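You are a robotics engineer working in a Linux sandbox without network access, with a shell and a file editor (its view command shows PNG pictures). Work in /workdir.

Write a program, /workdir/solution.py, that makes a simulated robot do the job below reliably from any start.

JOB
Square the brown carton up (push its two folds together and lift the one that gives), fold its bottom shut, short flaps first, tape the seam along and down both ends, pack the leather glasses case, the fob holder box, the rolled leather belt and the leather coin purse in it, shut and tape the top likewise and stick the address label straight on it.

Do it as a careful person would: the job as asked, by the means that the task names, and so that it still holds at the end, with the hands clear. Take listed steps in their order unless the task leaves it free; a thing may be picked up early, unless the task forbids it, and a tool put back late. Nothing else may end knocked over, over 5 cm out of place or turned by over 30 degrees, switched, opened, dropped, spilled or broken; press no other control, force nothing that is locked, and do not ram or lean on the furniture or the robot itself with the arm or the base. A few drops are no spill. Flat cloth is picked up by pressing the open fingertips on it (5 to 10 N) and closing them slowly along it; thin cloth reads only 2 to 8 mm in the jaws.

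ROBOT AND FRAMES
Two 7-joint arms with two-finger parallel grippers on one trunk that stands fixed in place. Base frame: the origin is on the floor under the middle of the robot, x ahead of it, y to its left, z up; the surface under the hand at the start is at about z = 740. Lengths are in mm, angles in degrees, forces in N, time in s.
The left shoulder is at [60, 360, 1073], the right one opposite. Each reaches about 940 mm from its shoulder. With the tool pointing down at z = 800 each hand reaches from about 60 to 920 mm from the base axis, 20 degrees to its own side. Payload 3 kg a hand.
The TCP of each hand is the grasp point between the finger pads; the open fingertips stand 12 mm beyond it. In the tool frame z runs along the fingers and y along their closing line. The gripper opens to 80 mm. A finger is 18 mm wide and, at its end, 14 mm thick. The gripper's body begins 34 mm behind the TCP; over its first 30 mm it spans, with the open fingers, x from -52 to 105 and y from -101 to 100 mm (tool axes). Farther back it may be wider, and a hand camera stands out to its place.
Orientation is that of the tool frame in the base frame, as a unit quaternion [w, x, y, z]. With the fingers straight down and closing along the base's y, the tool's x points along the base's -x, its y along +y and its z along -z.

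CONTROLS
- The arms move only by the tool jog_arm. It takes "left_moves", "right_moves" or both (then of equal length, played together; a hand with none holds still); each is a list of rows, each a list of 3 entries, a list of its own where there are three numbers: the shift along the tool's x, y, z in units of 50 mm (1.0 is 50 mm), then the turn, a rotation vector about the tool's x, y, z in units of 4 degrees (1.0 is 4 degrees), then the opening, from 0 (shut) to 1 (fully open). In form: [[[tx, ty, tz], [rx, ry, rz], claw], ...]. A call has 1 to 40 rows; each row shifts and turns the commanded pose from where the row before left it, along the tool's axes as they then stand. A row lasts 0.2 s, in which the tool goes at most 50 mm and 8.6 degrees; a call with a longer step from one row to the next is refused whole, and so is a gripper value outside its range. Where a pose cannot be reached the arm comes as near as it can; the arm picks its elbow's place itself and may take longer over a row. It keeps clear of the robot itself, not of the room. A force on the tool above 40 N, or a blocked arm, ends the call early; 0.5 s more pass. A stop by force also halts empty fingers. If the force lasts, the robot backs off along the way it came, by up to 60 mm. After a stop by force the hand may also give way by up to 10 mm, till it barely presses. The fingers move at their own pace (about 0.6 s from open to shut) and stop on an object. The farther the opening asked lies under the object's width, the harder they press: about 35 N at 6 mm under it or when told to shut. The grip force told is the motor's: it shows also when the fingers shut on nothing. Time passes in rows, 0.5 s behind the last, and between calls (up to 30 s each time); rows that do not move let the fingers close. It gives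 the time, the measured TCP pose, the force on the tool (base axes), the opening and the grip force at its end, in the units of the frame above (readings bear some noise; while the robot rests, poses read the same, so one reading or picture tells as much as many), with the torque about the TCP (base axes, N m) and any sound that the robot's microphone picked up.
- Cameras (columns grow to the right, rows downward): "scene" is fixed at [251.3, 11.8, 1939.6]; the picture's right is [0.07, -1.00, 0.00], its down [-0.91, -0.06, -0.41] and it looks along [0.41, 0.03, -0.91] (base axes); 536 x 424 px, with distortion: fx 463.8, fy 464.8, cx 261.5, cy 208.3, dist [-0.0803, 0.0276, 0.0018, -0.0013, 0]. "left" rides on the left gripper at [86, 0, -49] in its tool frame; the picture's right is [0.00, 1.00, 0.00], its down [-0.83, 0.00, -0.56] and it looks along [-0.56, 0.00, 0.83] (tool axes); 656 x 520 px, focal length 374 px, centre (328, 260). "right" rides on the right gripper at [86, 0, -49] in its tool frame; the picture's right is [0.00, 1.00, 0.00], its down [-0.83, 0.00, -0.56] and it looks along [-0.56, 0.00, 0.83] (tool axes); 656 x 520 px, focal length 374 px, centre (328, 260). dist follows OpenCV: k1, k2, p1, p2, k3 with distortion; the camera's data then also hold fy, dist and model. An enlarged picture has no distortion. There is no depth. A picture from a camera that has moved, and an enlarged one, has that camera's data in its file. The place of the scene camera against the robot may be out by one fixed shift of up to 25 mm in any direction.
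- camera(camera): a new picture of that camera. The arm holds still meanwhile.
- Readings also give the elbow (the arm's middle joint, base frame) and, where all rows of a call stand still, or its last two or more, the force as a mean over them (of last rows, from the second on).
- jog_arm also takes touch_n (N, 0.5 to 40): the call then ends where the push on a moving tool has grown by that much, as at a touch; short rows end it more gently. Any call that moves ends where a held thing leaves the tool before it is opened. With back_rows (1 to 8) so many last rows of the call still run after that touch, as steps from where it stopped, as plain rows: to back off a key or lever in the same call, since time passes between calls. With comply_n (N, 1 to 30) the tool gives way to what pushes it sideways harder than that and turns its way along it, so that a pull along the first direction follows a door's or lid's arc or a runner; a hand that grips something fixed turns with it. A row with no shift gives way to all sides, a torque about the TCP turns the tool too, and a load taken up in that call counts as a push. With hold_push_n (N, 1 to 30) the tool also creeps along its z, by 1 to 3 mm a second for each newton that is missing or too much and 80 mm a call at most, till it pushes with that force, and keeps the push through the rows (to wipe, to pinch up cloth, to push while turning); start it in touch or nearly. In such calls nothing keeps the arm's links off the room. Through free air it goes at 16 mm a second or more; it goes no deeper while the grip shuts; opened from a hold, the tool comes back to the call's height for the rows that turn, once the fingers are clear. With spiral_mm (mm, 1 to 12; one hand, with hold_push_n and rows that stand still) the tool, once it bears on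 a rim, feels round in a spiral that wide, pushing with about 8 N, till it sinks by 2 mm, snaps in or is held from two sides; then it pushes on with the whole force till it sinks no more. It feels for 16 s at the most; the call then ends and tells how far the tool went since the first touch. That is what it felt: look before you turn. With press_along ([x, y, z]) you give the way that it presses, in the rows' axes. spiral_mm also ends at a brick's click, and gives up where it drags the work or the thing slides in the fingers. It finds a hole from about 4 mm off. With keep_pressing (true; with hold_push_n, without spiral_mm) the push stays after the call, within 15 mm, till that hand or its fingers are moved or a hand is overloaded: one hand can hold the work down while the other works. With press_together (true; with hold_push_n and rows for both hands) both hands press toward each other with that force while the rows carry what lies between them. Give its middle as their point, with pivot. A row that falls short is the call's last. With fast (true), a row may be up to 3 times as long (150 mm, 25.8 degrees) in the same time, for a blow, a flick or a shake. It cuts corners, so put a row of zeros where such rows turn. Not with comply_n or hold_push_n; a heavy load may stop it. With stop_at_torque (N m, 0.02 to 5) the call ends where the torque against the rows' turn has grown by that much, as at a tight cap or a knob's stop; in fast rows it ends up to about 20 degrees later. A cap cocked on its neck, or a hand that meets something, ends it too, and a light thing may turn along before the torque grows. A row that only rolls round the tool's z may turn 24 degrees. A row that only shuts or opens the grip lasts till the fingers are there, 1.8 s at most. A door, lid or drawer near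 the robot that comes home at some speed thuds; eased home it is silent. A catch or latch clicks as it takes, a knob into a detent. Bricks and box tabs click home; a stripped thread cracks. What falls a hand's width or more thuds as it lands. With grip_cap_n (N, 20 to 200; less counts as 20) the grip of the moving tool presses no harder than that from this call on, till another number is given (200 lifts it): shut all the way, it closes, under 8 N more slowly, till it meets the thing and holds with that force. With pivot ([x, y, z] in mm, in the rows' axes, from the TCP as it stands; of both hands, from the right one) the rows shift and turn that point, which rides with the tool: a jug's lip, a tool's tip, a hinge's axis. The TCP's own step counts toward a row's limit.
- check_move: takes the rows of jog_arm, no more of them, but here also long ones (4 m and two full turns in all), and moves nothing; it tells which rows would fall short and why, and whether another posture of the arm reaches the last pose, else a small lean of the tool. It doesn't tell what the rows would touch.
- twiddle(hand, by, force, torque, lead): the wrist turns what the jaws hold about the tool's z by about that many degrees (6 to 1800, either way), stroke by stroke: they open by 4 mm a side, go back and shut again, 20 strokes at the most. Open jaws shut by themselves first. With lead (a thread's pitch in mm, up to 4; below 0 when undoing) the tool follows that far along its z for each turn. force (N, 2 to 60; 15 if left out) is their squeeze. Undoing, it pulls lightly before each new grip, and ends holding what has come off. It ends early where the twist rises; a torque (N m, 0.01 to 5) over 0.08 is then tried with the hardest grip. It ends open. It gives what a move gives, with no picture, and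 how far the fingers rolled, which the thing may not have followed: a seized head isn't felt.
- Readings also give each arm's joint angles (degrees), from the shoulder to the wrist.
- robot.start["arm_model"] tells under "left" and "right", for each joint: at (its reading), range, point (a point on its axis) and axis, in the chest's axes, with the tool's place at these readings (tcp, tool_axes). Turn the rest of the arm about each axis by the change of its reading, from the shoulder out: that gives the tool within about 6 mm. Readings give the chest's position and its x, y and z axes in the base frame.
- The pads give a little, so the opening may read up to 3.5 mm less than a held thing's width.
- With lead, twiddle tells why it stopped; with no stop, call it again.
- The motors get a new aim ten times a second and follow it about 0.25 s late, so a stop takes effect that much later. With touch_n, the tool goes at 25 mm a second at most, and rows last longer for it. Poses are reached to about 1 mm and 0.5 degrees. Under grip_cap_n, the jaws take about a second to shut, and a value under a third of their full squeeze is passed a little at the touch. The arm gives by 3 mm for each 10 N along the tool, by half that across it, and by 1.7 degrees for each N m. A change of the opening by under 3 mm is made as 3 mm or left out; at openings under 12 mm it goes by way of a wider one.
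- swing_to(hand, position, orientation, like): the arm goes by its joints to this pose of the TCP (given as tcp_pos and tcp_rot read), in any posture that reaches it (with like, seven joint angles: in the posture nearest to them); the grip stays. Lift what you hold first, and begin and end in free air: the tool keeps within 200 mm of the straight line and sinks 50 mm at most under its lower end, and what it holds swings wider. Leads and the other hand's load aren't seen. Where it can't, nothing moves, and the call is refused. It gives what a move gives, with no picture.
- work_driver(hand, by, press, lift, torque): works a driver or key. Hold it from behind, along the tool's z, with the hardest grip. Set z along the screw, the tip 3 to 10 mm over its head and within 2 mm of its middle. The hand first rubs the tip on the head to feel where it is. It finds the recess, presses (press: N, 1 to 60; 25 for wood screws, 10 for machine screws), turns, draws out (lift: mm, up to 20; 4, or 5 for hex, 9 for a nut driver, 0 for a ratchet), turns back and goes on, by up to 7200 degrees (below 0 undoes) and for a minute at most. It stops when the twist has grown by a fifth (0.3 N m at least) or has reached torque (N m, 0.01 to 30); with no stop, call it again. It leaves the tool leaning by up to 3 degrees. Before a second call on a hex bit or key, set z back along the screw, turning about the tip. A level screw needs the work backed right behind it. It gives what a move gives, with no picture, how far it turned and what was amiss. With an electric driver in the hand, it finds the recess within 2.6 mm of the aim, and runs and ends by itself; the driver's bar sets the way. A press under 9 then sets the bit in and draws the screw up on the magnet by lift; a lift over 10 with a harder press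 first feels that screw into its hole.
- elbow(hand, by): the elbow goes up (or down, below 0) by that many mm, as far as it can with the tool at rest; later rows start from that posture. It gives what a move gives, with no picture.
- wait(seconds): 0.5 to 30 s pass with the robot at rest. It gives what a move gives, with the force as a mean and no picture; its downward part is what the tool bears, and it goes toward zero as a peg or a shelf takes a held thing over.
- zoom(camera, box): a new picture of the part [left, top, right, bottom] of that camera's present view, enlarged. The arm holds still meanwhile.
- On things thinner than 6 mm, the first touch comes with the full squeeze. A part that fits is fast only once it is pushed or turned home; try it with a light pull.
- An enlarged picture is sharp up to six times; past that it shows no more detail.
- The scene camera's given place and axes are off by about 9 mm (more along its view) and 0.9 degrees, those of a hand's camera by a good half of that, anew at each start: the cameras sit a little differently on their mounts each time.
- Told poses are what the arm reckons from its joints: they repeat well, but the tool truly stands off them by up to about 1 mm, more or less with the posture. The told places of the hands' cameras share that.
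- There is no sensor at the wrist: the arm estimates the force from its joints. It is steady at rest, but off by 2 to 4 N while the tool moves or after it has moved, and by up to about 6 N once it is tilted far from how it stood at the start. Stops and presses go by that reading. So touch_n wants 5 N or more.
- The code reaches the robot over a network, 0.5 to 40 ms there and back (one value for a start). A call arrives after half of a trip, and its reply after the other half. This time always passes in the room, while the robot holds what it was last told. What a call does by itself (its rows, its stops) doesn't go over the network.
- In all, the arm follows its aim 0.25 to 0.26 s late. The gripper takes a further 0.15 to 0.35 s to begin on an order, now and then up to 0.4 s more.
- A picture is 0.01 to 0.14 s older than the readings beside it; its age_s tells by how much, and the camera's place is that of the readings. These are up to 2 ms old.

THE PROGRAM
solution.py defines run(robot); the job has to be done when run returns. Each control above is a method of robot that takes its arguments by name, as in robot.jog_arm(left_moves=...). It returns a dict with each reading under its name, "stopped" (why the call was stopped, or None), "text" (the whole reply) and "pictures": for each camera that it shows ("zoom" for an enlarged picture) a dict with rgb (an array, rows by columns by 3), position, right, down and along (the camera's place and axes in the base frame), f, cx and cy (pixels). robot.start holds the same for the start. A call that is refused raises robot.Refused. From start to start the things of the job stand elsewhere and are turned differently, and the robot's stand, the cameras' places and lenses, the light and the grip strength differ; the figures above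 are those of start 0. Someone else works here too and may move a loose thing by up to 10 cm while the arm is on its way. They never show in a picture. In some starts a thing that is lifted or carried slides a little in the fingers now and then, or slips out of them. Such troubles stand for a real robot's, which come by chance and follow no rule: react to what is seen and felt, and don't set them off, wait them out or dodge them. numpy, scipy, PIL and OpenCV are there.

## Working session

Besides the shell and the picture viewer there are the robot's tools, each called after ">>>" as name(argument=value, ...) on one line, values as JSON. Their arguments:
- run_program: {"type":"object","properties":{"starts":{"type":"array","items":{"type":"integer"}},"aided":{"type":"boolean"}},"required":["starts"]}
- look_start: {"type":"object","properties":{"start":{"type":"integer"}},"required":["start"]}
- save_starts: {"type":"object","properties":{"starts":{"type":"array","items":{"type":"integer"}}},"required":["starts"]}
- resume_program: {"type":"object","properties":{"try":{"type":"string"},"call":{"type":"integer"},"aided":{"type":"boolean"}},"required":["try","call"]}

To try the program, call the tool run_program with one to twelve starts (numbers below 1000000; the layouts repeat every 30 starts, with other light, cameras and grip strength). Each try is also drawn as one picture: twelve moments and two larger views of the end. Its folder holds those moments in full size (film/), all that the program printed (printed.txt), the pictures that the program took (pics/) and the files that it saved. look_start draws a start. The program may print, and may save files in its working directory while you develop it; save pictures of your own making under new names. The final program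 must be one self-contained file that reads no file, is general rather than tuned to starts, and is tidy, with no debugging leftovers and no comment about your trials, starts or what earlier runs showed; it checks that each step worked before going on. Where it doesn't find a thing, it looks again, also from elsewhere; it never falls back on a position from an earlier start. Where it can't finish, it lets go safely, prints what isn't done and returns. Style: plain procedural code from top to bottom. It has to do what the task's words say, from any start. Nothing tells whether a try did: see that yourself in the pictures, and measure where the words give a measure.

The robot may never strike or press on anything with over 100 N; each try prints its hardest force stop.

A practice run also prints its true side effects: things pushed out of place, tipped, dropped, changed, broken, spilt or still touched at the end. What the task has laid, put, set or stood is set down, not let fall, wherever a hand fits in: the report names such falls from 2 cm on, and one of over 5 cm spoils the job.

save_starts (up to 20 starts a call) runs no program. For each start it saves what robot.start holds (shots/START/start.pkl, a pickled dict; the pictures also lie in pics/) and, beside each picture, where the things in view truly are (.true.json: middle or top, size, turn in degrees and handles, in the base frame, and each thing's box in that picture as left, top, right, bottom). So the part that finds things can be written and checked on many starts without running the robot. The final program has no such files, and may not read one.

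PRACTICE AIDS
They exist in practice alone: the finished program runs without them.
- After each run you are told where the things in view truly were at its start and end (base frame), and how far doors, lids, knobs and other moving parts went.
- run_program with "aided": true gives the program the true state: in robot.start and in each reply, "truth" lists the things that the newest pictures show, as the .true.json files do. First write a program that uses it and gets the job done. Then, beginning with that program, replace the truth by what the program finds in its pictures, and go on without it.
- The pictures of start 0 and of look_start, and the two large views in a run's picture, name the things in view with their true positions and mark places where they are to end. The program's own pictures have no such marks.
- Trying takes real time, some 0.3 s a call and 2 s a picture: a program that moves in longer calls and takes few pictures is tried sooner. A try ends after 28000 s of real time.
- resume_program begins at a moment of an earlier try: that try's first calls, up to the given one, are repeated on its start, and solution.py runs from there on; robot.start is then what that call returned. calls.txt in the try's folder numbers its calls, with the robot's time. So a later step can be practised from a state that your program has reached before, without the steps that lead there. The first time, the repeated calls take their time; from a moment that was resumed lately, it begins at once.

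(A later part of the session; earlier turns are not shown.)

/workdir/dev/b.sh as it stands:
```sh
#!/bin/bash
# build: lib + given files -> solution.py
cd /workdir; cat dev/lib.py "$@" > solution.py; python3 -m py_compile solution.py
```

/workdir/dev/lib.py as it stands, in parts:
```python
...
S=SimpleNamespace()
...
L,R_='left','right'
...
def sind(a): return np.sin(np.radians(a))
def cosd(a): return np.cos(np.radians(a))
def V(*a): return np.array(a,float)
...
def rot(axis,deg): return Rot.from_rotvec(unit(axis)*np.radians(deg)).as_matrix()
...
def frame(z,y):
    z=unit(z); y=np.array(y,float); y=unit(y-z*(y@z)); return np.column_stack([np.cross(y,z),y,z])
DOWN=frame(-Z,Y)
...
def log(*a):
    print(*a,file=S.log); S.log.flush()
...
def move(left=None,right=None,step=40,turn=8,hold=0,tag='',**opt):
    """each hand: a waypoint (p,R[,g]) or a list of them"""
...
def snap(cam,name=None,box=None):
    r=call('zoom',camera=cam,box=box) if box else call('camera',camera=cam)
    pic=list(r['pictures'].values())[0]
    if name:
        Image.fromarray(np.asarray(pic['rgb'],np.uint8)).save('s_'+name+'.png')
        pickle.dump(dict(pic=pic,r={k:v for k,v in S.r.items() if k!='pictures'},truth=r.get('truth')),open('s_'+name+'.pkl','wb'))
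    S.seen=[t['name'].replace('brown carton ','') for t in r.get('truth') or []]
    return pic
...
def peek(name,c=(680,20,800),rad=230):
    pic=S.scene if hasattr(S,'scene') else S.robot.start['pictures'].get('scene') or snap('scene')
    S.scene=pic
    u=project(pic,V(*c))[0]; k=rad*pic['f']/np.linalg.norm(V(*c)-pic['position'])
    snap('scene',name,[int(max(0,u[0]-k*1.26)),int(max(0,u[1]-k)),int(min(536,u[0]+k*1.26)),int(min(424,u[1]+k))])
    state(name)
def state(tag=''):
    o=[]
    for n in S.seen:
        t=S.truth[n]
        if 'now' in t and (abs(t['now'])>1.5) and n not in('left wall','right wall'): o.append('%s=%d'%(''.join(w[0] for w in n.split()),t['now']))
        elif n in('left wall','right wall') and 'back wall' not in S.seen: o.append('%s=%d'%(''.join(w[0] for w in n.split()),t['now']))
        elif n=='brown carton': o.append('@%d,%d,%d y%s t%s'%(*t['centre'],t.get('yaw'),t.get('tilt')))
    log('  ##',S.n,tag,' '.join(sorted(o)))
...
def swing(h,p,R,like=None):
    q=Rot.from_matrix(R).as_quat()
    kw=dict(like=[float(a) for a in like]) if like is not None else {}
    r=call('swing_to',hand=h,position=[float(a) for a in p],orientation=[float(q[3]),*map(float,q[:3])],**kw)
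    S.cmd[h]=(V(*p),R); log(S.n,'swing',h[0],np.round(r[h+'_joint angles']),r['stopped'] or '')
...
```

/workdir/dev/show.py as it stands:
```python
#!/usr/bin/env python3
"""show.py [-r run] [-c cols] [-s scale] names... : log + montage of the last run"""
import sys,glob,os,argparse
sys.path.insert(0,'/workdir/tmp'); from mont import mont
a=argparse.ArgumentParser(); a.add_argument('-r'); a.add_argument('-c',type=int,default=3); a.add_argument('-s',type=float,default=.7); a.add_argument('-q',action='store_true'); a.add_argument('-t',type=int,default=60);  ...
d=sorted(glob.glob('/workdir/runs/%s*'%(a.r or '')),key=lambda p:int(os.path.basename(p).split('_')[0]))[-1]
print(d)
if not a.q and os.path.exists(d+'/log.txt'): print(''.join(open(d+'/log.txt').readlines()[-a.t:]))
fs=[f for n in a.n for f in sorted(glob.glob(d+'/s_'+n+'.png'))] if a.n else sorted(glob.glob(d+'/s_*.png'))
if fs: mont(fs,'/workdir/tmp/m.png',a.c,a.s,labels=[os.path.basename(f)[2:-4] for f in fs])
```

```bash
cd /workdir; for f in e3 e4 e4b e5 e6 e7; do echo "#### $f"; cat dev/$f.py; done; echo '### 014'; sed -n '/^def run(robot)/,$p' runs/014_start27/solution.py; echo '### 028';  sed -n '/^def run(robot)/,$p' runs/028_start27/solution.py; cat dev/kin.py
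```

```text
#### e3
GAM=38.5
GR=frame((np.sin(np.radians(GAM)),0,-np.cos(np.radians(GAM))),Y); GP=V(-56,-18,0); ROLLER=V(142,-51,0)
def gun_pose(roller,travel,th):
    a=np.radians(th); x=-Z*np.cos(a)+travel*np.sin(a); y=-Z*np.sin(a)-travel*np.cos(a)
    G=np.column_stack([x,y,np.cross(x,y)])
    return V(*roller)+G@(GP-ROLLER),G@GR
def gun(tag):
    t=S.truth['red tape gun']; log('  gun',tag,{k:v for k,v in t.items() if k not in('name','size','box')},'F',force(R_),'T',S.r['right_torque'],'o',S.r['right_opening'],S.r['right_gripper_force'])
    for n in S.seen:
        if 'tape' in n and n!='red tape gun': log('   ',S.truth[n])
def run(robot):
    begin(robot)
    tr=-X; S.grip={L:0,R_:0}
    def strip(y,x0,x1,n,th,name):
        go(R_,*gun_pose((x0,y,785),tr,th),tag='up')
        go(R_,*gun_pose((x0,y,745),tr,th),tag='touch',touch_n=6)
        z=S.cmd[R_][0][2]-gun_pose((x0,y,0),tr,th)[0][2]-n; log('z',z)
        go(R_,*gun_pose((x0,y,z),tr,th),step=8,tag='press',hold=4)
        go(R_,*gun_pose((x1,y,z),tr,th),step=6,tag='roll',hold=2); peek(name+'a',(750,y,780),160); gun(name)
        go(R_,*gun_pose((x1-20,y,z+40),tr,th),step=8,tag='lift',hold=2)
        shift(R_,[-60,-60,0],tag='off'); peek(name+'b',(730,y,760),160)
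    strip(-70,800,680,5,-10,'1')
    shift(L,[0,0,50]); shift(L,[0,250,100])
    strip(120,725,660,5,-10,'2')
#### e4
def stand_pose(c,yaw,al,psi,back,lam=20,b0=50):
    ey=rot(Z,yaw)@-X; ex=np.cross(ey,Z)
    h=140*np.sin(np.radians(al))+3.5
    beta=np.interp(psi,[0,30,90],[b0,b0-22,0])
    F=V(c[0],c[1],740)+ex*(118-back)+ey*(100-140*np.cos(np.radians(al))-75)
    Q=rot(ey,psi)
    H=F+Q@(-166*ex+(h+1.75)*Z)
    f=rot(ey,psi+beta)@ex; n=np.cross(f,ey)
    z=f*np.cos(np.radians(lam))+ey*np.sin(np.radians(lam))
    return H-f*53,frame(z,n),H-70*ex,f
def run(robot):
    begin(robot)
    peek('0')
    t=S.truth['brown carton']; c=V(*t['centre']); yaw=t['yaw']; al=180-S.truth['back wall']['now']
    p,R,e,f=stand_pose(c,yaw,al,0,0)
    n=R[:,1]; pin=e+f*15+n*8
    move(left=[(S.cmd[L][0]+Z*100,None),((550,400,1000),None)],right=[(S.cmd[R_][0]+Z*120,None),((560,-250,1000),DOWN,.8)])
    move(right=[((560,-200,1000),rot(Z,-90)@DOWN),(pin-R[:,2]*60,R),(pin,R)],tag='in'); peek('1')
    go(R_,p,R,.4,step=8,tag='c'); grip(R_,0,hold=2,tag='g'); peek('2')
    for ps in ([10,20,30],[45,60],[75,90]):
        move(right=[stand_pose(c,yaw,al,a,a*1.6)[:2] for a in ps],step=20,tag='s%d'%ps[-1]); peek('3_%d'%ps[-1])
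    grip(R_,.5,hold=2); shift(R_,[0,-30,80]); shift(R_,[-100,-200,0]); peek('4')
    for n in S.seen:
        if 'wall' in n or 'carton' in n: log(S.truth[n])
#### e4b
def stand_pose(c,yaw,al,psi,back,lam=20,b0=50):
    ey=rot(Z,yaw)@-X; ex=np.cross(ey,Z)
    h=140*np.sin(np.radians(al))+3.5
    beta=np.interp(psi,[0,30,90],[b0,b0-22,0])
    F=V(c[0],c[1],740)+ex*(118-back)+ey*(100-140*np.cos(np.radians(al))-75)
    Q=rot(ey,psi)
    H=F+Q@(-166*ex+(h+1.75)*Z)
    f=rot(ey,psi+beta)@ex; n=np.cross(f,ey)
    z=f*np.cos(np.radians(lam))+ey*np.sin(np.radians(lam))
    return H-f*53,frame(z,n),H-70*ex,f
def run(robot):
    begin(robot)
    c=V(657,-18,742); yaw=-83; al=34; S.grip[R_]=0
    def at(a,up,b=0):
        p,R,_,f=stand_pose(c,yaw,al,a,a*1.9)
        ey=rot(Z,yaw)@-X; Q=rot(ey,b); H=p+f*53
        return H+Q@(p-H)+Z*up+Y*100,Q@R
    move(right=[at(30,20)],step=20)
    move(right=[at(45,15),at(60,30)],step=20,tag='s60'); peek('1')
    move(right=[at(75,35),at(90,40)],step=20,tag='s90',hold=3); peek('2')
    move(right=[at(90,30,5)],step=20,tag='s105',hold=3); peek('3')
    move(right=[at(90,0,5)],step=10,tag='dn',hold=3); peek('4')
    grip(R_,.5,hold=2); shift(R_,[10,-20,60]); shift(R_,[-50,-250,0]); peek('5')
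    for n in S.seen:
        if 'wall' in n or 'carton' in n: log(S.truth[n])
#### e5
def standing():
    t=S.truth['brown carton']; al=180-S.truth['back wall']['now']
    w=S.truth['back wall']; C=V(*w['pivot']); u=unit(V(*w['centre'])-C)  # roughly C->D
    ey=rot(Z,t['yaw'])@-X
    if ey@u<0: ey=-ey
    ex=np.cross(ey,Z)
    A=V(*t['centre'])+ey*100+ex*1.75
    C=A-ey*(200+140*cosd(al))+ex*140*sind(al)
    b=-ey*cosd(al/2)+ex*sind(al/2)
    return (A+C)/2,np.degrees(np.arctan2(b[0],-b[1])),al
def notch(M,k,al,off=0,T=10,w=0):
    b=rot(Z,k)@-Y; ey=rot(Z,k-al/2)@Y; ex=np.cross(ey,Z)
    d=-ey*(200+140*cosd(al))+ex*140*sind(al)
    pen=-2
    out=[]
    for s in (1,-1):
        z=s*b*cosd(T)-Z*sind(T); R=frame(z,np.cross(z,Z))
        if R[2,0]<0: R=frame(z,-np.cross(z,Z))
        tip=V(M[0],M[1],875)-s*d/2+s*b*(pen-off)
        out.append((tip-R@V(9,0,12),R,0))
    return out
def cycle(top,wait=0):
    M,k,al=standing(); nm='%d_%d'%(top,wait)
    l,r=notch(M,k,al,20)
    move(left=l,right=r); l,r=notch(M,k,al,0); move(left=l,right=r,step=10)
    M1=V(690,20,0)
    als=np.arange(al,top,6)[1:].tolist()+[top]
    ws=[notch(M+(M1-M)*min(1,(a-al)/30),k*max(0,1-(a-al)/30),a) for a in als]
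    move(left=[w[0] for w in ws],right=[w[1] for w in ws],step=4,tag='top',hold=3); peek(nm+'a')
    for i in range(wait//30): call('wait',seconds=30)
    als=np.arange(top,top*.42,-6)
    ws=[notch(M1,0,a) for a in als]
    move(left=[w[0] for w in ws],right=[w[1] for w in ws],step=6)
    move(left=(S.cmd[L][0]+[0,15,0],None),right=(S.cmd[R_][0]-[0,15,0],None),step=6)
    peek(nm+'b')
def main():
    move(left=(S.cmd[L][0]+[0,50,0],None,0),right=(S.cmd[R_][0]-[0,50,0],None,0)) if 0 else None
    move(left=(S.cmd[L][0]+[0,60,0],None),right=(S.cmd[R_][0]-[0,60,0],None)); move(left=(None,None,0),right=(None,None,0))
    peek('0')
    for a in ((80,60),(100,0),(120,0),(140,0),(155,0)): cycle(*a)
#### e6
def box_truth():
    t=S.truth['brown carton']; w=S.truth['back wall']
    a,b=V(*t['centre']),V(*w['centre']); s=rot(Z,t['yaw'])@X
    if s[0]<0: s=-s
    M=(a+b)/2; return V(M[0],M[1],0),s,np.cross(Z,s)
def main():
    peek('0')
    M,s,w=box_truth()
    swing(R_,(640,-230,1060),rot(Z,60)@DOWN,[10,10,1,115,0,50,-40]); swing(L,(520,300,1060),rot(Z,-90)@DOWN,[0,0,1,130,0,50,-90])
    M,s,w=box_truth(); log(M,s)
    H=903
    def short(e,u,h,lean=0):
        R=rot(w,-e*lean)@frame(-Z,w*0+s*SG[e])
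        if R[:,2]@s*e<0 and lean: R=rot(w,e*lean)@frame(-Z,s*SG[e])
        inner=-e*np.sign(R[:,1]@s)
        return M+e*s*(100-u)+Z*(H+h)-R@V(0,inner*47,12),R,1
    SG={1:-1,-1:1}
    def both(u,h,lean=0): return dict(left=short(-1,u,h,0),right=short(1,u,h,lean))
    move(**both(-22,110,15)); joints(); move(**both(-22,60,15),tag='start')
    for u,h,le in ((-5,56,15),(12,30,10),(26,3,0)): move(**both(u,h,le),step=6,tag='f'); 
    peek('2')
    move(**both(31,-15),step=5,tag='f');peek('3a'); move(**both(32,-24),step=5,tag='f'); peek('3')
    move(**both(26,30),step=10); move(**both(10,90)); 
    move(left=(S.cmd[L][0]+[0,200,0],None),right=(S.cmd[R_][0]+[-50,-200,0],None)); peek('4')
#### e7
def box_truth():
    t=S.truth['brown carton']; w=S.truth['back wall']
    a,b=V(*t['centre']),V(*w['centre']); s=rot(Z,t['yaw'])@X
    if s[0]<0: s=-s
    M=(a+b)/2; return V(M[0],M[1],0),s,np.cross(Z,s)
def main():
    peek('0')
    M,s,w=box_truth(); H=907
    def long(e,u,h,lean=30):
        z=-Z*cosd(lean)-e*w*sind(lean); R=frame(z,e*s)
        return M+e*w*(70-u)+Z*(H+h)-R@V(0,0,12),R,0
    def both(u,h): return dict(left=long(1,u,h),right=long(-1,u,h))
    def arc(a,r): return r*sind(a)-12*cosd(a),r*cosd(a)+8*sind(a)
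    move(**both(-45,110)); move(**both(-30,60),tag='start'); joints()
    S.strict=False
    for a,r in ((0,60),(15,57),(30,54),(50,50),(70,46),(90,42)):
        ok=move(**both(*arc(a,r)),step=4,tag='f%d'%a,hold=2); snap('scene'); state()
        if not ok: break
    peek('1')
    S.strict=True
    move(**both(20,50),step=8); move(**both(-60,120)); peek('2')
    R=frame(-Z*cosd(20)+s*sind(20),w)
    P=lambda h:(M-s*60+Z*(H+h)-R@V(0,0,12),R,.6)
    move(left=P(110),right=((600,-260,1000),DOWN)); move(left=P(60)); move(left=P(5),step=5,tag='hold',hold=2); peek('3')
### 014
def run(robot):
    begin(robot)
    move(left=(V(600,300,950),rot(Z,-90)@DOWN,0),right=(V(600,-200,950),rot(Z,90)@DOWN,0))
    peek('0')
    x,y=S.truth['brown carton']['centre'][:2]; x-=15; A=y+100
    a=tip_pose(1,(x,A+12,742.5),8); b=tip_pose(-1,(x,A-352,749),8)
    move(left=(a[0]+[0,0,30],a[1]),right=(b[0]+[0,0,30],b[1])); move(left=a,right=b,step=10)
    def both(al,d):
        Ay=A-np.interp(al,[10,60],[0,130]); t=np.interp(al,[50,78],[8,28]); r=np.radians(al)
        return tip_pose(1,(x,Ay-d,742.5),t),tip_pose(-1,(x,Ay-200-140*np.cos(r)+d,744.1+140*np.sin(r)),8)
    l,r=both(2,8); move(left=l,right=r,step=3,tag='sq')
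    for seg in ([(3,8),(5,8),(8,7),(12,5)],[(16,4),(20,3),(25,2),(30,2)],[(35,2),(40,1),(45,1),(50,1)],[(55,1),(60,1),(65,1),(70,1)],[(74,1),(78,1)]):
        w=[both(*q) for q in seg]
        move(left=[q[0] for q in w],right=[q[1] for q in w],step=3 if seg[0][0]<10 else 6,turn=2,tag='a%d'%seg[-1][0]); state()
    peek('1')
    shift(R_,[0,-60,0],step=5); state()
    call('wait',seconds=3); state()
    move(left=(S.cmd[L][0]+[0,15,60],None),step=10); shift(L,[0,60,100]); peek('2')
### 028
def run(robot):
    begin(robot)
    try: main()
    except Stop: pass
def box_truth():
    t=S.truth['brown carton']; w=S.truth['back wall']
    a,b=V(*t['centre']),V(*w['centre']); s=rot(Z,t['yaw'])@X
    if s[0]<0: s=-s
    M=(a+b)/2; return V(M[0],M[1],0),s,np.cross(Z,s)
def main():
    peek('0')
    M,s,w=box_truth()
    move(left=(S.cmd[L][0]+[0,80,170],None),right=(S.cmd[R_][0]+[0,-80,170],None))
    move(left=((560,380,1050),DOWN,1),right=((600,-250,1050),DOWN,.8))
    R=frame(-Z,w); p=M-w*75+Z*958
    move(right=[(p+Z*60-w*5,R),(p,R)]); grip(R_,0,hold=2,tag='pinch')
    M1=V(670,10,0); s1=rot(Z,-30)@X; w1=np.cross(Z,s1)
    move(right=[(p+Z*2,R),(M1-w1*72+Z*960,frame(-Z,w1)),(M1-w1*72+Z*958,None)],step=10,turn=4,tag='yaw')
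    grip(R_,.6,hold=2); shift(R_,[0,0,70]); shift(R_,[0,-150,0]); peek('1')
    M,s,w=box_truth(); log(M,s)
    H=903
    def short(e,u,h,lean=0):
        R=rot(w,-e*lean)@frame(-Z,w*0+s*SG[e])
        if R[:,2]@s*e<0 and lean: R=rot(w,e*lean)@frame(-Z,s*SG[e])
        inner=-e*np.sign(R[:,1]@s)
        return M+e*s*(100-u)+Z*(H+h)-R@V(0,inner*47,12),R,1
    SG={1:1,-1:-1}
    def both(u,h,lean=0): return dict(left=short(-1,u,h,0),right=short(1,u,h,lean))
    move(**both(-22,110,15)); joints(); move(**both(-22,60,15),tag='start')
    for u,h,le in ((-5,56,15),(12,30,10),(26,3,0)): move(**both(u,h,le),step=6,tag='f'); 
    peek('2')
    move(**both(31,-15),step=5,tag='f');peek('3a'); move(**both(32,-24),step=5,tag='f'); peek('3')
    move(**both(26,30),step=10); move(**both(10,90)); 
    move(left=(S.cmd[L][0]+[0,200,0],None),right=(S.cmd[R_][0]+[-50,-200,0],None)); peek('4')
import numpy as np, pickle
from scipy.spatial.transform import Rotation as Rot
from scipy.optimize import least_squares
_s=pickle.load(open('/workdir/shots/0/start.pkl','rb')); AM=_s['arm_model']; CH=np.array([0,0,1072.9])
def _rod(a,t):
    K=np.array([[0,-a[2],a[1]],[a[2],0,-a[0]],[-a[1],a[0],0]]); return np.eye(3)+np.sin(t)*K+(1-np.cos(t))*K@K
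def fk(h,q,full=False):
    m=AM[h]; R=np.eye(3); t=np.zeros(3); pts=[]; axs=[]
    for i in range(7):
        a=np.array(m['axis'][i]); a=a/np.linalg.norm(a); p=np.array(m['point'][i])
        pts.append(R@p+t+CH); axs.append(R@a)
        Ri=_rod(a,np.radians(q[i]-m['at'][i])); t=R@(p-Ri@p)+t; R=R@Ri
    P=R@np.array(m['tcp'])+t+CH; T=R@np.array(m['tool_axes']).T
    return (P,T,np.array(pts),np.array(axs)) if full else (P,T)
LO=np.array([r[0] for r in AM['right']['range']]); HI=np.array([r[1] for r in AM['right']['range']])
HOME=np.array([15,-5,5,126,0,59,20.])
def ik(h,p,R,q0=HOME,it=60,w0=.03):
    q=np.array(q0,float); mid=(LO+HI)/2
    for k in range(it):
        P,T,pts,axs=fk(h,q,True)
        e=np.r_[(p-P)/300,Rot.from_matrix(R@T.T).as_rotvec()]
        J=np.vstack([np.cross(axs,P-pts).T/300,axs.T])
        u=(q-mid)/((HI-LO)/2); g=-np.sign(u)*np.abs(u)**7
        Ji=J.T@np.linalg.inv(J@J.T+2e-3*np.eye(6))
        N=np.eye(7)-np.linalg.pinv(J)@J
        d=Ji@e+(N@g)*(w0*10 if k<it-8 else 0)
        d*=min(1,.3/max(1e-9,np.abs(d).max()))
        q=np.clip(q+np.degrees(d),LO,HI)
    P,T=fk(h,q)
    return q,np.linalg.norm(p-P)+5*np.degrees(np.linalg.norm(Rot.from_matrix(R@T.T).as_rotvec()))
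def margin(q):
    m=np.minimum(q-LO,HI-q); m[3]=min(HI[3]-q[3],q[3]-27); return m.min()
def path(h,poses,q0=HOME,verbose=True):
    q=np.array(q0,float); p0,R0=fk(h,q); out=[]
    for p,R in poses:
        p=np.array(p,float); rv=Rot.from_matrix(R0.T@R).as_rotvec(); n=int(max(1,np.linalg.norm(p-p0)/50,np.linalg.norm(rv)/.2)); worst=0; mm=99
        for i in range(1,n+1):
            q,e=ik(h,p0+(p-p0)*i/n,R0@Rot.from_rotvec(rv*i/n).as_matrix(),q,it=14); worst=max(worst,e); mm=min(mm,margin(q))
        p0,R0=p,R; out.append((q,worst,mm))
        if verbose:
            pts=fk(h,q,True)[2]
            print(h[0],np.round(p).astype(int),'q',np.round(q).astype(int),'err %.0f marg %.0f'%(worst,mm),'elb',np.round(pts[3]).astype(int),'wr',np.round(pts[5]).astype(int))
    return out
def best(h,poses,n=14,seed=0,show=2):
    """postures for a chain of poses with the widest joint margin"""
    rs=np.random.RandomState(seed); res=[]; s=1 if h=='right' else -1
    for k in range(n):
        q0=HOME*np.array([s,1,s,1,1,1,1])+rs.randn(7)*np.array([35,20,35,15,50,25,90])
        q,e=ik(h,np.array(poses[0][0],float),poses[0][1],np.clip(q0,LO+5,HI-5),it=50)
        if e>2: continue
        if any(np.abs(q-r[2]).max()<25 for r in res): continue
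        o=path(h,poses,q,False)
        res.append((max(x[1] for x in o),min(x[2] for x in o),q,o[-1][0]))
    res.sort(key=lambda r:(r[0]>3,-r[1],r[0]))
    for r in res[:show]:
        pts=fk(h,r[2],True)[2]
        print(' ',h[0],'err %.0f marg %.0f'%r[:2],np.round(r[2]).astype(int),'->',np.round(r[3]).astype(int),'elb',np.round(pts[3]).astype(int))
    if not res: print(' ',h[0],'none')
    return res
```

View /workdir/start0/pics/000_scene.png

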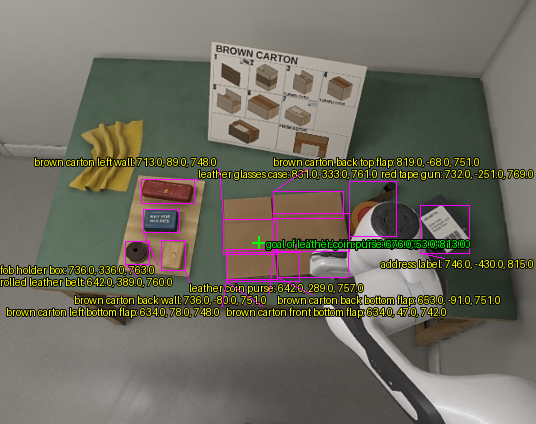

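```bash
cd /workdir; cat > dev/e8.py <<'EOF'
def box_truth():
    t=S.truth['brown carton']; w=S.truth['back wall']
    a,b=V(*t['centre']),V(*w['centre']); s=rot(Z,t['yaw'])@X
    if s[0]<0: s=-s
    M=(a+b)/2; return V(M[0],M[1],0),s,np.cross(Z,s)
def main():
    peek('0')
    M,s,w=box_truth(); H=907; log(M,s)
    def long(e,u,h,lean=30,ds=0):
        z=-Z*cosd(lean)-e*w*sind(lean); R=frame(z,e*s)
        return M+e*w*(70-u)+s*ds+Z*(H+h)-R@V(0,0,12),R,0
    def arc(a,r): return r*sind(a)-12*cosd(a),r*cosd(a)+8*sind(a)
    Rh=frame(-Z,s); hold=lambda h:(M+w*25+Z*(H+h+12),Rh,1)
    move(left=hold(90),right=long(-1,-60,110,ds=40)); move(left=hold(35),right=long(-1,-35,60,ds=40),step=15,tag='pre')
    move(left=hold(-3),step=5,tag='hold',hold=2); peek('1')
    for a,r in ((0,60),(15,57),(30,54),(50,50),(70,46),(88,42)):
        move(right=long(-1,*arc(a,r),ds=40),step=4,tag='f%d'%a,hold=2); snap('scene'); state()
    peek('2')
    move(left=hold(95),step=15); move(left=[long(1,-45,110,ds=-20),long(1,-30,60,ds=-20)],tag='start')
    for a,r in ((0,60),(30,54),(50,50),(70,46),(88,42)):
        move(left=long(1,*arc(a,r),ds=-20),step=4,tag='g%d'%a,hold=2); snap('scene'); state()
    peek('3')
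    move(left=long(1,20,50,ds=-20),right=long(-1,20,50,ds=40),step=8); move(left=long(1,-60,120),right=long(-1,-60,120)); peek('4')
EOF
dev/b.sh dev/e8.py
```

```text
(no output)
```

>>> resume_program(try="029_start27", call=124, aided=true)

```text
start 27: the program ran to its end; ended at 281 s after 35 calls; force stops 0; side effects: none; picture: runs/031_start27/film.png
truly, at the start (base frame, mm): brown carton middle [730.0, 90.0, 742.0], turned -90.0 degrees; leather glasses case middle [825.0, 335.0, 761.0], turned -93.0 degrees; brown carton inside top [688.0, 90.0, 813.0], turned -90.0 degrees; fob holder box middle [730.0, 335.0, 763.0], turned -86.0 degrees; rolled leather belt middle [635.0, 385.0, 760.0], turned 120.0 degrees; leather coin purse middle [638.0, 285.0, 757.0], turned -2.0 degrees; address label middle [774.0, -405.0, 815.0], turned -90.0 degrees; brown carton right bottom flap middle [651.0, -80.0, 744.0], turned to -0.0 degrees (shut 90.0, open 0.0); brown carton back bottom flap middle [647.0, -50.0, 751.0], turned to 0.0 degrees (shut 90.0, open 0.0); red tape gun middle [740.0, -249.0, 769.0], turned 0.0 degrees; brown carton back wall middle [731.0, -50.0, 751.0], turned to 178.0 degrees (shut 90.0, open 0.0); brown carton back top flap middle [814.0, -50.0, 751.0], turned to 0.0 degrees (shut 90.0, open 0.0); brown carton left bottom flap middle [651.0, 120.0, 748.0], turned to 0.0 degrees (shut 90.0, open 0.0); brown carton front bottom flap middle [647.0, 90.0, 742.0], turned to 0.0 degrees (shut 90.0, open 0.0); label feeder middle [800.0, -405.0, 777.0], turned -90.0 degrees; order board middle [730.0, 335.0, 743.0], turned -90.0 degrees
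truly, at the end (base frame, mm): brown carton middle [718.0, 121.0, 859.0], turned 160.0 degrees; brown carton inside top [693.0, 53.0, 901.0], turned 160.0 degrees; leather coin purse middle [638.0, 285.0, 757.0], turned -2.0 degrees; address label middle [774.0, -405.0, 815.0], turned -90.0 degrees; brown carton front bottom flap middle [717.0, 120.0, 943.0], turned to 1.2 degrees (shut 90.0, open 0.0); brown carton back bottom flap middle [663.0, -12.0, 943.0], turned to -0.2 degrees (shut 90.0, open 0.0); brown carton left bottom flap middle [755.0, 32.0, 916.0], turned to 68.9 degrees (shut 90.0, open 0.0); brown carton right bottom flap middle [625.0, 77.0, 918.0], turned to 65.4 degrees (shut 90.0, open 0.0); brown carton back wall middle [663.0, -12.0, 859.0], turned to 92.6 degrees (shut 90.0, open 0.0); brown carton left wall middle [786.0, 20.0, 859.0], turned to 87.4 degrees (shut 90.0, open 0.0); brown carton right wall middle [595.0, 89.0, 859.0], turned to 87.4 degrees (shut 90.0, open 0.0); brown carton front top flap middle [718.0, 121.0, 775.0], turned to -0.2 degrees (shut 90.0, open 0.0); brown carton left top flap middle [786.0, 19.0, 779.0], turned to -0.4 degrees (shut 90.0, open 0.0); brown carton back top flap middle [663.0, -12.0, 775.0], turned to 0.1 degrees (shut 90.0, open 0.0); brown carton right top flap middle [595.0, 89.0, 779.0], turned to 1.2 degrees (shut 90.0, open 0.0); red tape gun middle [740.0, -250.0, 769.0], turned 0.0 degrees
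truly, parts that move: brown carton right bottom flap turns from 90 (shut) to 0 (open) degrees: -0 at the start, -0 to 91 on the way, 65.4 at the end; brown carton back bottom flap turns from 90 (shut) to 0 (open) degrees: 0 at the start, -8.7 to 17.5 on the way, -0.2 at the end; brown carton back wall turns from 90 (shut) to 0 (open) degrees: 178 at the start, 90.6 to 178 on the way, 92.6 at the end; brown carton back top flap turns from 90 (shut) to 0 (open) degrees: 0 at the start, -5.9 to 0.2 on the way, 0.1 at the end; brown carton left bottom flap turns from 90 (shut) to 0 (open) degrees: 0 at the start, 0 to 91.2 on the way, 68.9 at the end; brown carton front bottom flap turns from 90 (shut) to 0 (open) degrees: 0 at the start, 0 to 10.8 on the way, 1.2 at the end; brown carton left wall turns from 90 (shut) to 0 (open) degrees: 89.4 at the start, 87.2 to 89.4 on the way, 87.4 at the end; brown carton right wall turns from 90 (shut) to 0 (open) degrees: 89.4 at the start, 87.2 to 89.4 on the way, 87.4 at the end
```

```bash
cd /workdir; python3 dev/show.py
```

```text
/workdir/runs/031_start27
  ## 2 0 @708,73,859 y151.0 t90 bbf=-8 bw=90 lbf=68 rbf=65
[672.5  10.5   0. ] [ 0.9 -0.5 -0. ]
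4 pre l (685 32 954) e(0 -1 -0|0) F(0 1 2) o80
4 pre r (654 -106 977) e(0 0 -1|0) F(3 -0 -0) o0
5 hold l (685 32 916) e(1 -1 -0|0) F(1 -0 3) o80
  ## 6 1 @708,73,859 y151.0 t90 bbf=-8 bw=90 lbf=91 rbf=90
7 f0 r (665 -86 977) e(0 -0 -0|0) F(1 -3 -0) o0
  ## 8  @708,74,859 y151.0 t90 bbf=-1 bw=90 lbf=91 rbf=91
9 f15 r (672 -72 974) e(-0 0 -0|0) F(-0 -1 1) o0
  ## 10  @709,80,859 y154.0 t90 bbf=5 bw=92 lbf=91 rbf=90
11 f30 r (678 -61 968) e(-0 -0 -1|0) F(0 -2 1) o0
  ## 12  @710,83,859 y156.0 t90 bbf=15 bw=92 ftf=2 lbf=91 rbf=90
13 f50 r (686 -50 956) e(0 -2 1|0) F(-1 -6 3) o0
  ## 14  @709,97,859 y160.0 t90 bbf=17 bw=92 ftf=2 lbf=90 rbf=90
15 f70 r (690 -44 940) e(-0 -3 -1|0) F(0 -9 0) o0
  ## 16  @711,115,859 y163.0 t90 bbf=4 btf=-4 bw=92 fbf=7 ftf=4 lbf=89 rbf=89
17 f88 r (691 -42 930) e(0 -3 3|0) F(0 -9 9) o0
  ## 18  @712,120,859 y163.0 t90 btf=-5 bw=92 fbf=10 ftf=4 lbf=89 rbf=89
  ## 19 2 @712,120,859 y163.0 t90 btf=-5 bw=92 fbf=10 ftf=4 lbf=89 rbf=89
21 start l (707 112 977) e(0 -1 -0|0) F(2 1 2) o0
22 g0 l (698 97 976) e(0 -0 -1|0) F(2 0 2) o0
  ## 23  @720,125,859 y160.0 t90 bbf=-2 bw=92 lbf=68 rbf=65
24 g30 l (684 72 967) e(-0 -0 -1|0) F(1 2 2) o0
  ## 25  @720,125,859 y160.0 t90 bbf=-2 bw=92 lbf=68 rbf=65
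26 g50 l (677 60 954) e(0 -0 -1|1) F(0 2 1) o0
  ## 27  @720,125,859 y160.0 t90 bbf=-2 bw=92 lbf=68 rbf=65
28 g70 l (673 52 939) e(0 -1 -1|1) F(1 2 2) o0
  ## 29  @720,125,859 y160.0 t90 bbf=-2 bw=92 lbf=68 rbf=65
30 g88 l (673 51 928) e(1 1 1|1) F(0 3 7) o0
  ## 31  @719,122,859 y160.0 t90 bw=91 fbf=3 lbf=68 rbf=65
  ## 32 3 @719,122,859 y160.0 t90 bw=91 fbf=3 lbf=68 rbf=65
  ## 35 4 @718,121,859 y160.0 t90 bw=92 lbf=68 rbf=65
```

View /workdir/tmp/m.png

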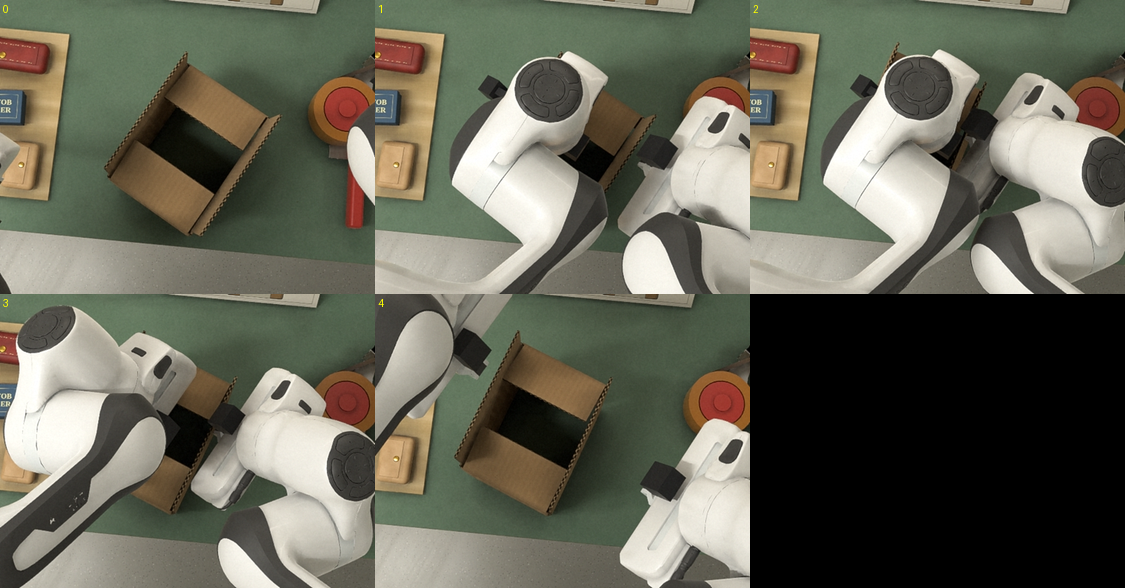

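```bash
cd /workdir; python3 - <<'EOF'
s=open('dev/e8.py').read()
a=s.index("    move(left=hold(90)"); b=s.index("    peek('2')")
s=s[:a]+'''    def edge(a,r,lean=15): return long(-1,r*sind(a)-3*cosd(a),r*cosd(a)+2*sind(a),lean,40)
    move(left=hold(90),right=edge(0,110)); move(left=hold(35),right=edge(0,82),step=15,tag='pre')
    move(left=hold(-6),step=5,tag='hold',hold=2)
    move(right=edge(0,60),step=4,tag='touch',touch_n=6); h=(S.cmd[R_][0]+S.cmd[R_][1]@V(0,0,12))[2]-H; log('h',h)
    r=h-1.5
    for a in (0,10,20,30,45):
        move(right=edge(a,r,15+a/3),step=3,tag='e%d'%a,hold=2); snap('scene'); state()
    peek('1')
    for a,r in ((55,60),(70,50),(88,42)):
        move(right=long(-1,*arc(a,r),ds=40),step=4,tag='f%d'%a,hold=2); snap('scene'); state()
'''+s[b:]
open('dev/e8.py','w').write(s)
EOF
dev/b.sh dev/e8.py
```

```text
(no output)
```

>>> resume_program(try="029_start27", call=124, aided=true)

```text
start 27: the program ran to its end; ended at 286 s after 40 calls; force stops 0; side effects: none; picture: runs/032_start27/film.png
truly, at the start (base frame, mm): brown carton middle [730.0, 90.0, 742.0], turned -90.0 degrees; leather glasses case middle [825.0, 335.0, 761.0], turned -93.0 degrees; brown carton inside top [688.0, 90.0, 813.0], turned -90.0 degrees; fob holder box middle [730.0, 335.0, 763.0], turned -86.0 degrees; rolled leather belt middle [635.0, 385.0, 760.0], turned 120.0 degrees; leather coin purse middle [638.0, 285.0, 757.0], turned -2.0 degrees; address label middle [774.0, -405.0, 815.0], turned -90.0 degrees; brown carton right bottom flap middle [651.0, -80.0, 744.0], turned to -0.0 degrees (shut 90.0, open 0.0); brown carton back bottom flap middle [647.0, -50.0, 751.0], turned to 0.0 degrees (shut 90.0, open 0.0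); red tape gun middle [740.0, -249.0, 769.0], turned 0.0 degrees; brown carton back wall middle [731.0, -50.0, 751.0], turned to 178.0 degrees (shut 90.0, open 0.0); brown carton back top flap middle [814.0, -50.0, 751.0], turned to 0.0 degrees (shut 90.0, open 0.0); brown carton left bottom flap middle [651.0, 120.0, 748.0], turned to 0.0 degrees (shut 90.0, open 0.0); brown carton front bottom flap middle [647.0, 90.0, 742.0], turned to 0.0 degrees (shut 90.0, open 0.0); label feeder middle [800.0, -405.0, 777.0], turned -90.0 degrees; order board middle [730.0, 335.0, 743.0], turned -90.0 degrees
truly, at the end (base frame, mm): brown carton middle [679.0, 31.0, 859.0], turned 157.0 degrees; brown carton inside top [651.0, -35.0, 901.0], turned 157.0 degrees; fob holder box middle [730.0, 335.0, 763.0], turned -86.0 degrees; rolled leather belt middle [635.0, 385.0, 760.0], turned 120.0 degrees; leather coin purse middle [638.0, 285.0, 757.0], turned -2.0 degrees; address label middle [774.0, -405.0, 815.0], turned -90.0 degrees; brown carton back bottom flap middle [622.0, -99.0, 943.0], turned to 2.6 degrees (shut 90.0, open 0.0); brown carton front bottom flap middle [678.0, 30.0, 943.0], turned to 1.5 degrees (shut 90.0, open 0.0); brown carton right bottom flap middle [586.0, -9.0, 918.0], turned to 65.5 degrees (shut 90.0, open 0.0); brown carton left bottom flap middle [714.0, -60.0, 916.0], turned to 68.9 degrees (shut 90.0, open 0.0); brown carton back wall middle [621.0, -100.0, 859.0], turned to 91.3 degrees (shut 90.0, open 0.0); brown carton right wall middle [556.0, 4.0, 859.0], turned to 88.7 degrees (shut 90.0, open 0.0); brown carton left wall middle [744.0, -74.0, 859.0], turned to 88.7 degrees (shut 90.0, open 0.0); brown carton back top flap middle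 [621.0, -99.0, 775.0], turned to 1.7 degrees (shut 90.0, open 0.0); brown carton front top flap middle [679.0, 32.0, 775.0], turned to -1.3 degrees (shut 90.0, open 0.0); brown carton right top flap middle [557.0, 4.0, 779.0], turned to 1.2 degrees (shut 90.0, open 0.0)
truly, parts that move: brown carton right bottom flap turns from 90 (shut) to 0 (open) degrees: -0 at the start, -0 to 96.4 on the way, 65.5 at the end; brown carton back bottom flap turns from 90 (shut) to 0 (open) degrees: 0 at the start, -10.9 to 12 on the way, 2.6 at the end; brown carton back wall turns from 90 (shut) to 0 (open) degrees: 178 at the start, 90.6 to 178 on the way, 91.3 at the end; brown carton back top flap turns from 90 (shut) to 0 (open) degrees: 0 at the start, 0 to 1.7 on the way, 1.7 at the end; brown carton left bottom flap turns from 90 (shut) to 0 (open) degrees: 0 at the start, 0 to 96.9 on the way, 68.9 at the end; brown carton front bottom flap turns from 90 (shut) to 0 (open) degrees: 0 at the start, 0 to 4.1 on the way, 1.5 at the end; brown carton left wall turns from 90 (shut) to 0 (open) degrees: 89.4 at the start, 87.3 to 89.4 on the way, 88.7 at the end; brown carton right wall turns from 90 (shut) to 0 (open) degrees: 89.4 at the start, 87.3 to 89.4 on the way, 88.7 at the end
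```

```bash
cd /workdir; python3 dev/show.py
```

```text
/workdir/runs/032_start27
  ## 2 0 @708,73,859 y151.0 t90 bbf=-8 bw=90 lbf=68 rbf=65
[672.5  10.5   0. ] [ 0.9 -0.5 -0. ]
4 pre l (685 32 954) e(0 -0 -0|0) F(1 0 1) o80
4 pre r (671 -75 1001) e(0 0 0|0) F(3 -1 -1) o0
5 hold l (685 32 913) e(1 -1 0|0) F(1 -1 5) o80
6 touch r (671 -75 992) e(0 0 14|0) F(2 -2 0) o0
h 73.60378927772524
7 e0 r (670 -76 992) e(-0 -0 2|0) F(2 -2 2) o0
  ## 8  @708,74,859 y151.0 t90 bbf=-9 bw=90 lbf=93 rbf=93
9 e10 r (676 -65 993) e(-0 -0 3|0) F(2 -2 4) o0
  ## 10  @708,74,859 y151.0 t90 bw=90 ftf=1 lbf=93 rbf=93
11 e20 r (682 -54 992) e(0 0 5|0) F(2 -1 9) o0
  ## 12  @708,74,859 y151.0 t90 bbf=12 bw=90 lbf=93 rbf=93
13 e30 r (687 -45 981) e(0 0 -0|0) F(0 -2 -0) o0
  ## 14  @708,74,859 y151.0 t90 bw=90 ftf=1 lbf=93 rbf=93
15 e45 r (695 -35 973) e(0 -2 3|1) F(-1 -8 5) o0
  ## 16  @709,77,859 y151.0 t90 bw=91 ftf=3 lbf=96 rbf=96
  ## 17 1 @709,77,859 y151.0 t90 bw=91 ftf=3 lbf=96 rbf=96
18 f55 r (691 -38 958) e(-0 -0 -0|0) F(3 -3 -1) o0
  ## 19  @708,74,859 y151.0 t90 bw=91 lbf=93 rbf=93
20 f70 r (692 -37 942) e(0 1 0|0) F(4 0 1) o0
  ## 21  @708,73,859 y151.0 t90 bbf=-3 bw=91 lbf=93 rbf=93
22 f88 r (691 -39 927) e(0 0 0|0) F(3 0 1) o0
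  ## 23  @708,73,859 y151.0 t90 bbf=-10 bw=91 lbf=93 rbf=93
  ## 24 2 @708,73,859 y151.0 t90 bbf=-10 bw=91 lbf=93 rbf=93
26 start l (707 113 977) e(1 0 -0|0) F(1 -1 2) o0
27 g0 l (698 97 977) e(0 -0 -1|0) F(2 0 2) o0
  ## 28  @710,67,863 y151.0 t92 bbf=-6 bw=92 lbf=85 rbf=65
29 g30 l (685 72 968) e(1 -0 -0|0) F(1 3 1) o0
  ## 30  @694,55,861 y155.0 t91 bbf=-2 btf=1 bw=92 fbf=2 lbf=85 rbf=65
31 g50 l (678 60 955) e(1 0 -0|0) F(0 2 3) o0
  ## 32  @687,41,859 y157.0 t90 bbf=-2 bw=92 fbf=3 lbf=84 rbf=65
33 g70 l (674 53 942) e(2 1 1|1) F(2 4 7) o0
  ## 34  @682,35,859 y158.0 t90 bbf=1 bw=92 fbf=4 lbf=84 rbf=65
35 g88 l (673 51 928) e(1 1 1|1) F(1 3 8) o0
  ## 36  @680,32,859 y157.0 t90 bbf=4 bw=91 fbf=3 ftf=-2 lbf=84 rbf=65
  ## 37 3 @680,32,859 y157.0 t90 bbf=4 bw=91 fbf=3 ftf=-2 lbf=84 rbf=65
  ## 40 4 @679,31,859 y157.0 t90 bbf=2 btf=1 bw=91 lbf=68 rbf=65
```

View /workdir/tmp/m.png

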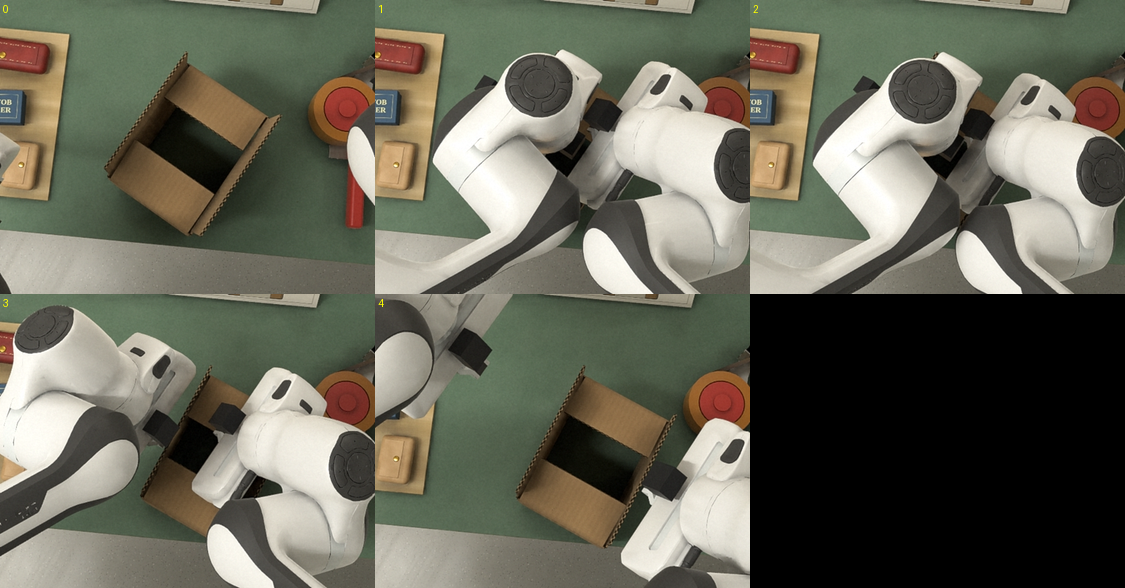

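```bash
cd /workdir; cat > dev/e9.py <<'EOF'
def box_truth():
    t=S.truth['brown carton']; w=S.truth['back wall']
    a,b=V(*t['centre']),V(*w['centre']); s=rot(Z,t['yaw'])@X
    if s[0]<0: s=-s
    M=(a+b)/2; return V(M[0],M[1],0),s,np.cross(Z,s)
def main():
    peek('0')
    swing(R_,(640,-230,1060),rot(Z,60)@DOWN,[10,10,1,115,0,50,-40]); swing(L,(520,300,1060),rot(Z,-90)@DOWN,[0,0,1,130,0,50,-90])
    M,s,w=box_truth(); log(M,s)
    def short(e,u,h,lean=0):
        R=rot(w,e*lean)@frame(-Z,-e*s)
        return M+e*s*(100-u)+Z*(903+h)-R@V(0,47,12),R,1
    def both(u,h,lean=0): return dict(left=short(-1,u,h,0),right=short(1,u,h,lean))
    move(**both(-22,110,15)); move(**both(-22,60,15),tag='start')
    for u,h,le in ((-5,56,15),(12,30,10),(26,3,0),(31,-10,0)): move(**both(u,h,le),step=6,tag='f')
    snap('scene'); state()
    move(**both(26,30),step=10); move(**both(10,90))
    H=907
    def long(e,u,h,lean=30,ds=0):
        z=-Z*cosd(lean)-e*w*sind(lean); R=frame(z,e*s)
        return M+e*w*(70-u)+s*ds+Z*(H+h)-R@V(0,0,12),R,0
    def arc(a,r): return r*sind(a)-12*cosd(a),r*cosd(a)+8*sind(a)
    Rh=frame(-Z,s); hold=lambda h:(M+w*32+Z*(H+h+12),Rh,1)
    move(right=(S.cmd[R_][0]-w*120+Z*20,None)); peek('1')
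    move(left=hold(90),right=long(-1,-60,110,ds=30)); move(left=hold(55),right=long(-1,-35,62,ds=30),step=15,tag='pre')
    move(left=hold(-14),step=5,tag='hold',hold=2); snap('scene'); state()
    for a,r in ((0,63),(15,60),(30,56),(42,52)):
        move(right=long(-1,*arc(a,r),ds=30),step=4,tag='f%d'%a,hold=2); snap('scene'); state()
    peek('2')
    move(left=hold(0),step=5)
    for a,r in ((70,46),(92,42)):
        move(right=long(-1,*arc(a,r),ds=30),step=4,tag='f%d'%a,hold=2); snap('scene'); state()
    move(right=long(-1,42,0,ds=30),step=4,tag='press',hold=2)
    move(left=hold(95),step=15); move(left=[long(1,-45,110,ds=-20),long(1,-30,62,ds=-20)],tag='start')
    for a,r in ((0,62),(30,54),(50,50),(70,46),(92,42)):
        move(left=long(1,*arc(a,r),ds=-20),step=4,tag='g%d'%a,hold=2); snap('scene'); state()
    move(left=long(1,42,0,ds=-20),step=4,tag='press',hold=2)
    peek('3')
    move(left=long(1,20,50,ds=-20),right=long(-1,20,50,ds=30),step=8); move(left=long(1,-60,120),right=long(-1,-60,120)); peek('4')
EOF
dev/b.sh dev/e9.py
```

```text
(no output)
```

>>> resume_program(try="028_start27", call=106, aided=true)

```text
start 27: the program ran to its end; ended at 233 s after 6 calls; force stops 0; side effects: none; picture: runs/033_start27/film.png
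truly, at the start (base frame, mm): brown carton middle [730.0, 90.0, 742.0], turned -90.0 degrees; leather glasses case middle [825.0, 335.0, 761.0], turned -93.0 degrees; brown carton inside top [688.0, 90.0, 813.0], turned -90.0 degrees; fob holder box middle [730.0, 335.0, 763.0], turned -86.0 degrees; rolled leather belt middle [635.0, 385.0, 760.0], turned 120.0 degrees; leather coin purse middle [638.0, 285.0, 757.0], turned -2.0 degrees; address label middle [774.0, -405.0, 815.0], turned -90.0 degrees; brown carton right bottom flap middle [651.0, -80.0, 744.0], turned to -0.0 degrees (shut 90.0, open 0.0); brown carton back bottom flap middle [647.0, -50.0, 751.0], turned to 0.0 degrees (shut 90.0, open 0.0); red tape gun middle [740.0, -249.0, 769.0], turned 0.0 degrees; brown carton back wall middle [731.0, -50.0, 751.0], turned to 178.0 degrees (shut 90.0, open 0.0); brown carton back top flap middle [814.0, -50.0, 751.0], turned to 0.0 degrees (shut 90.0, open 0.0); brown carton left bottom flap middle [651.0, 120.0, 748.0], turned to 0.0 degrees (shut 90.0, open 0.0); brown carton front bottom flap middle [647.0, 90.0, 742.0], turned to 0.0 degrees (shut 90.0, open 0.0); label feeder middle [800.0, -405.0, 777.0], turned -90.0 degrees; order board middle [730.0, 335.0, 743.0], turned -90.0 degrees
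truly, at the end (base frame, mm): brown carton middle [708.0, 72.0, 859.0], turned 151.0 degrees; leather glasses case middle [825.0, 335.0, 761.0], turned -93.0 degrees; brown carton inside top [673.0, 10.0, 901.0], turned 151.0 degrees; fob holder box middle [730.0, 335.0, 763.0], turned -86.0 degrees; rolled leather belt middle [635.0, 385.0, 760.0], turned 120.0 degrees; leather coin purse middle [638.0, 285.0, 757.0], turned -2.0 degrees; address label middle [774.0, -405.0, 815.0], turned -90.0 degrees; brown carton left bottom flap middle [762.0, -41.0, 939.0], turned to 0.0 degrees (shut 90.0, open 0.0); brown carton right bottom flap middle [584.0, 59.0, 939.0], turned to -0.0 degrees (shut 90.0, open 0.0); brown carton back bottom flap middle [635.0, -58.0, 942.0], turned to -8.7 degrees (shut 90.0, open 0.0); brown carton left wall middle [762.0, -41.0, 859.0], turned to 90.0 degrees (shut 90.0, open 0.0); brown carton right wall middle [584.0, 59.0, 859.0], turned to 90.0 degrees (shut 90.0, open 0.0); brown carton front bottom flap middle [708.0, 72.0, 943.0], turned to 0.9 degrees (shut 90.0, open 0.0); brown carton back wall middle [638.0, -53.0, 859.0], turned to 90.0 degrees (shut 90.0, open 0.0); brown carton left top flap middle [762.0, -41.0, 779.0], turned to -0.4 degrees (shut 90.0, open 0.0); brown carton right top flap middle [585.0, 59.0, 779.0], turned to 1.2 degrees (shut 90.0, open 0.0)
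truly, parts that move: brown carton right bottom flap turns from 90 (shut) to 0 (open) degrees: -0 at the start, -0 to -0 on the way, -0 at the end; brown carton back bottom flap turns from 90 (shut) to 0 (open) degrees: 0 at the start, -8.7 to 0 on the way, -8.7 at the end; brown carton back wall turns from 90 (shut) to 0 (open) degrees: 178 at the start, 90 to 178 on the way, 90 at the end; brown carton back top flap turns from 90 (shut) to 0 (open) degrees: 0 at the start, 0 to 0.9 on the way, 0.9 at the end; brown carton left bottom flap turns from 90 (shut) to 0 (open) degrees: 0 at the start, 0 to 0 on the way, 0 at the end; brown carton front bottom flap turns from 90 (shut) to 0 (open) degrees: 0 at the start, 0 to 0.9 on the way, 0.9 at the end; brown carton left wall turns from 90 (shut) to 0 (open) degrees: 90 at the start, 90 to 90 on the way, 90 at the end; brown carton right wall turns from 90 (shut) to 0 (open) degrees: 90 at the start, 90 to 90 on the way, 90 at the end
```

```bash
cd /workdir; python3 dev/show.py
```

```text
/workdir/runs/033_start27
  ## 2 0 @708,72,859 y151.0 t90 bbf=-8 bw=90
3 swing r [ 12.   9.   1. 109.   0.  62. -48.] 
4 swing l [  5. -13.   3. 135.   1.  58. -83.] 
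[673.    9.5   0. ] [ 0.9 -0.5 -0. ]
5  l (524 122 1030) e(-1 30 5|4) F(2 2 -1) o80
5  r (777 -111 1023) e(-45 -38 11|4) F(2 0 -0) o80
    !  ['right hand out of reach, approached as far as the arm can: row 6 (row 6: the arm is stretched; short by 25.0 mm and 1.0 degrees)']
{'left': array([ 15.,  -2.,  12., 127.,   1.,  55., -88.]), 'right': array([ 15.,  61.,   5.,  29.,   4.,  98., -43.])}
  ## 6 fail @708,72,859 y151.0 t90 bbf=-8 bw=90
```

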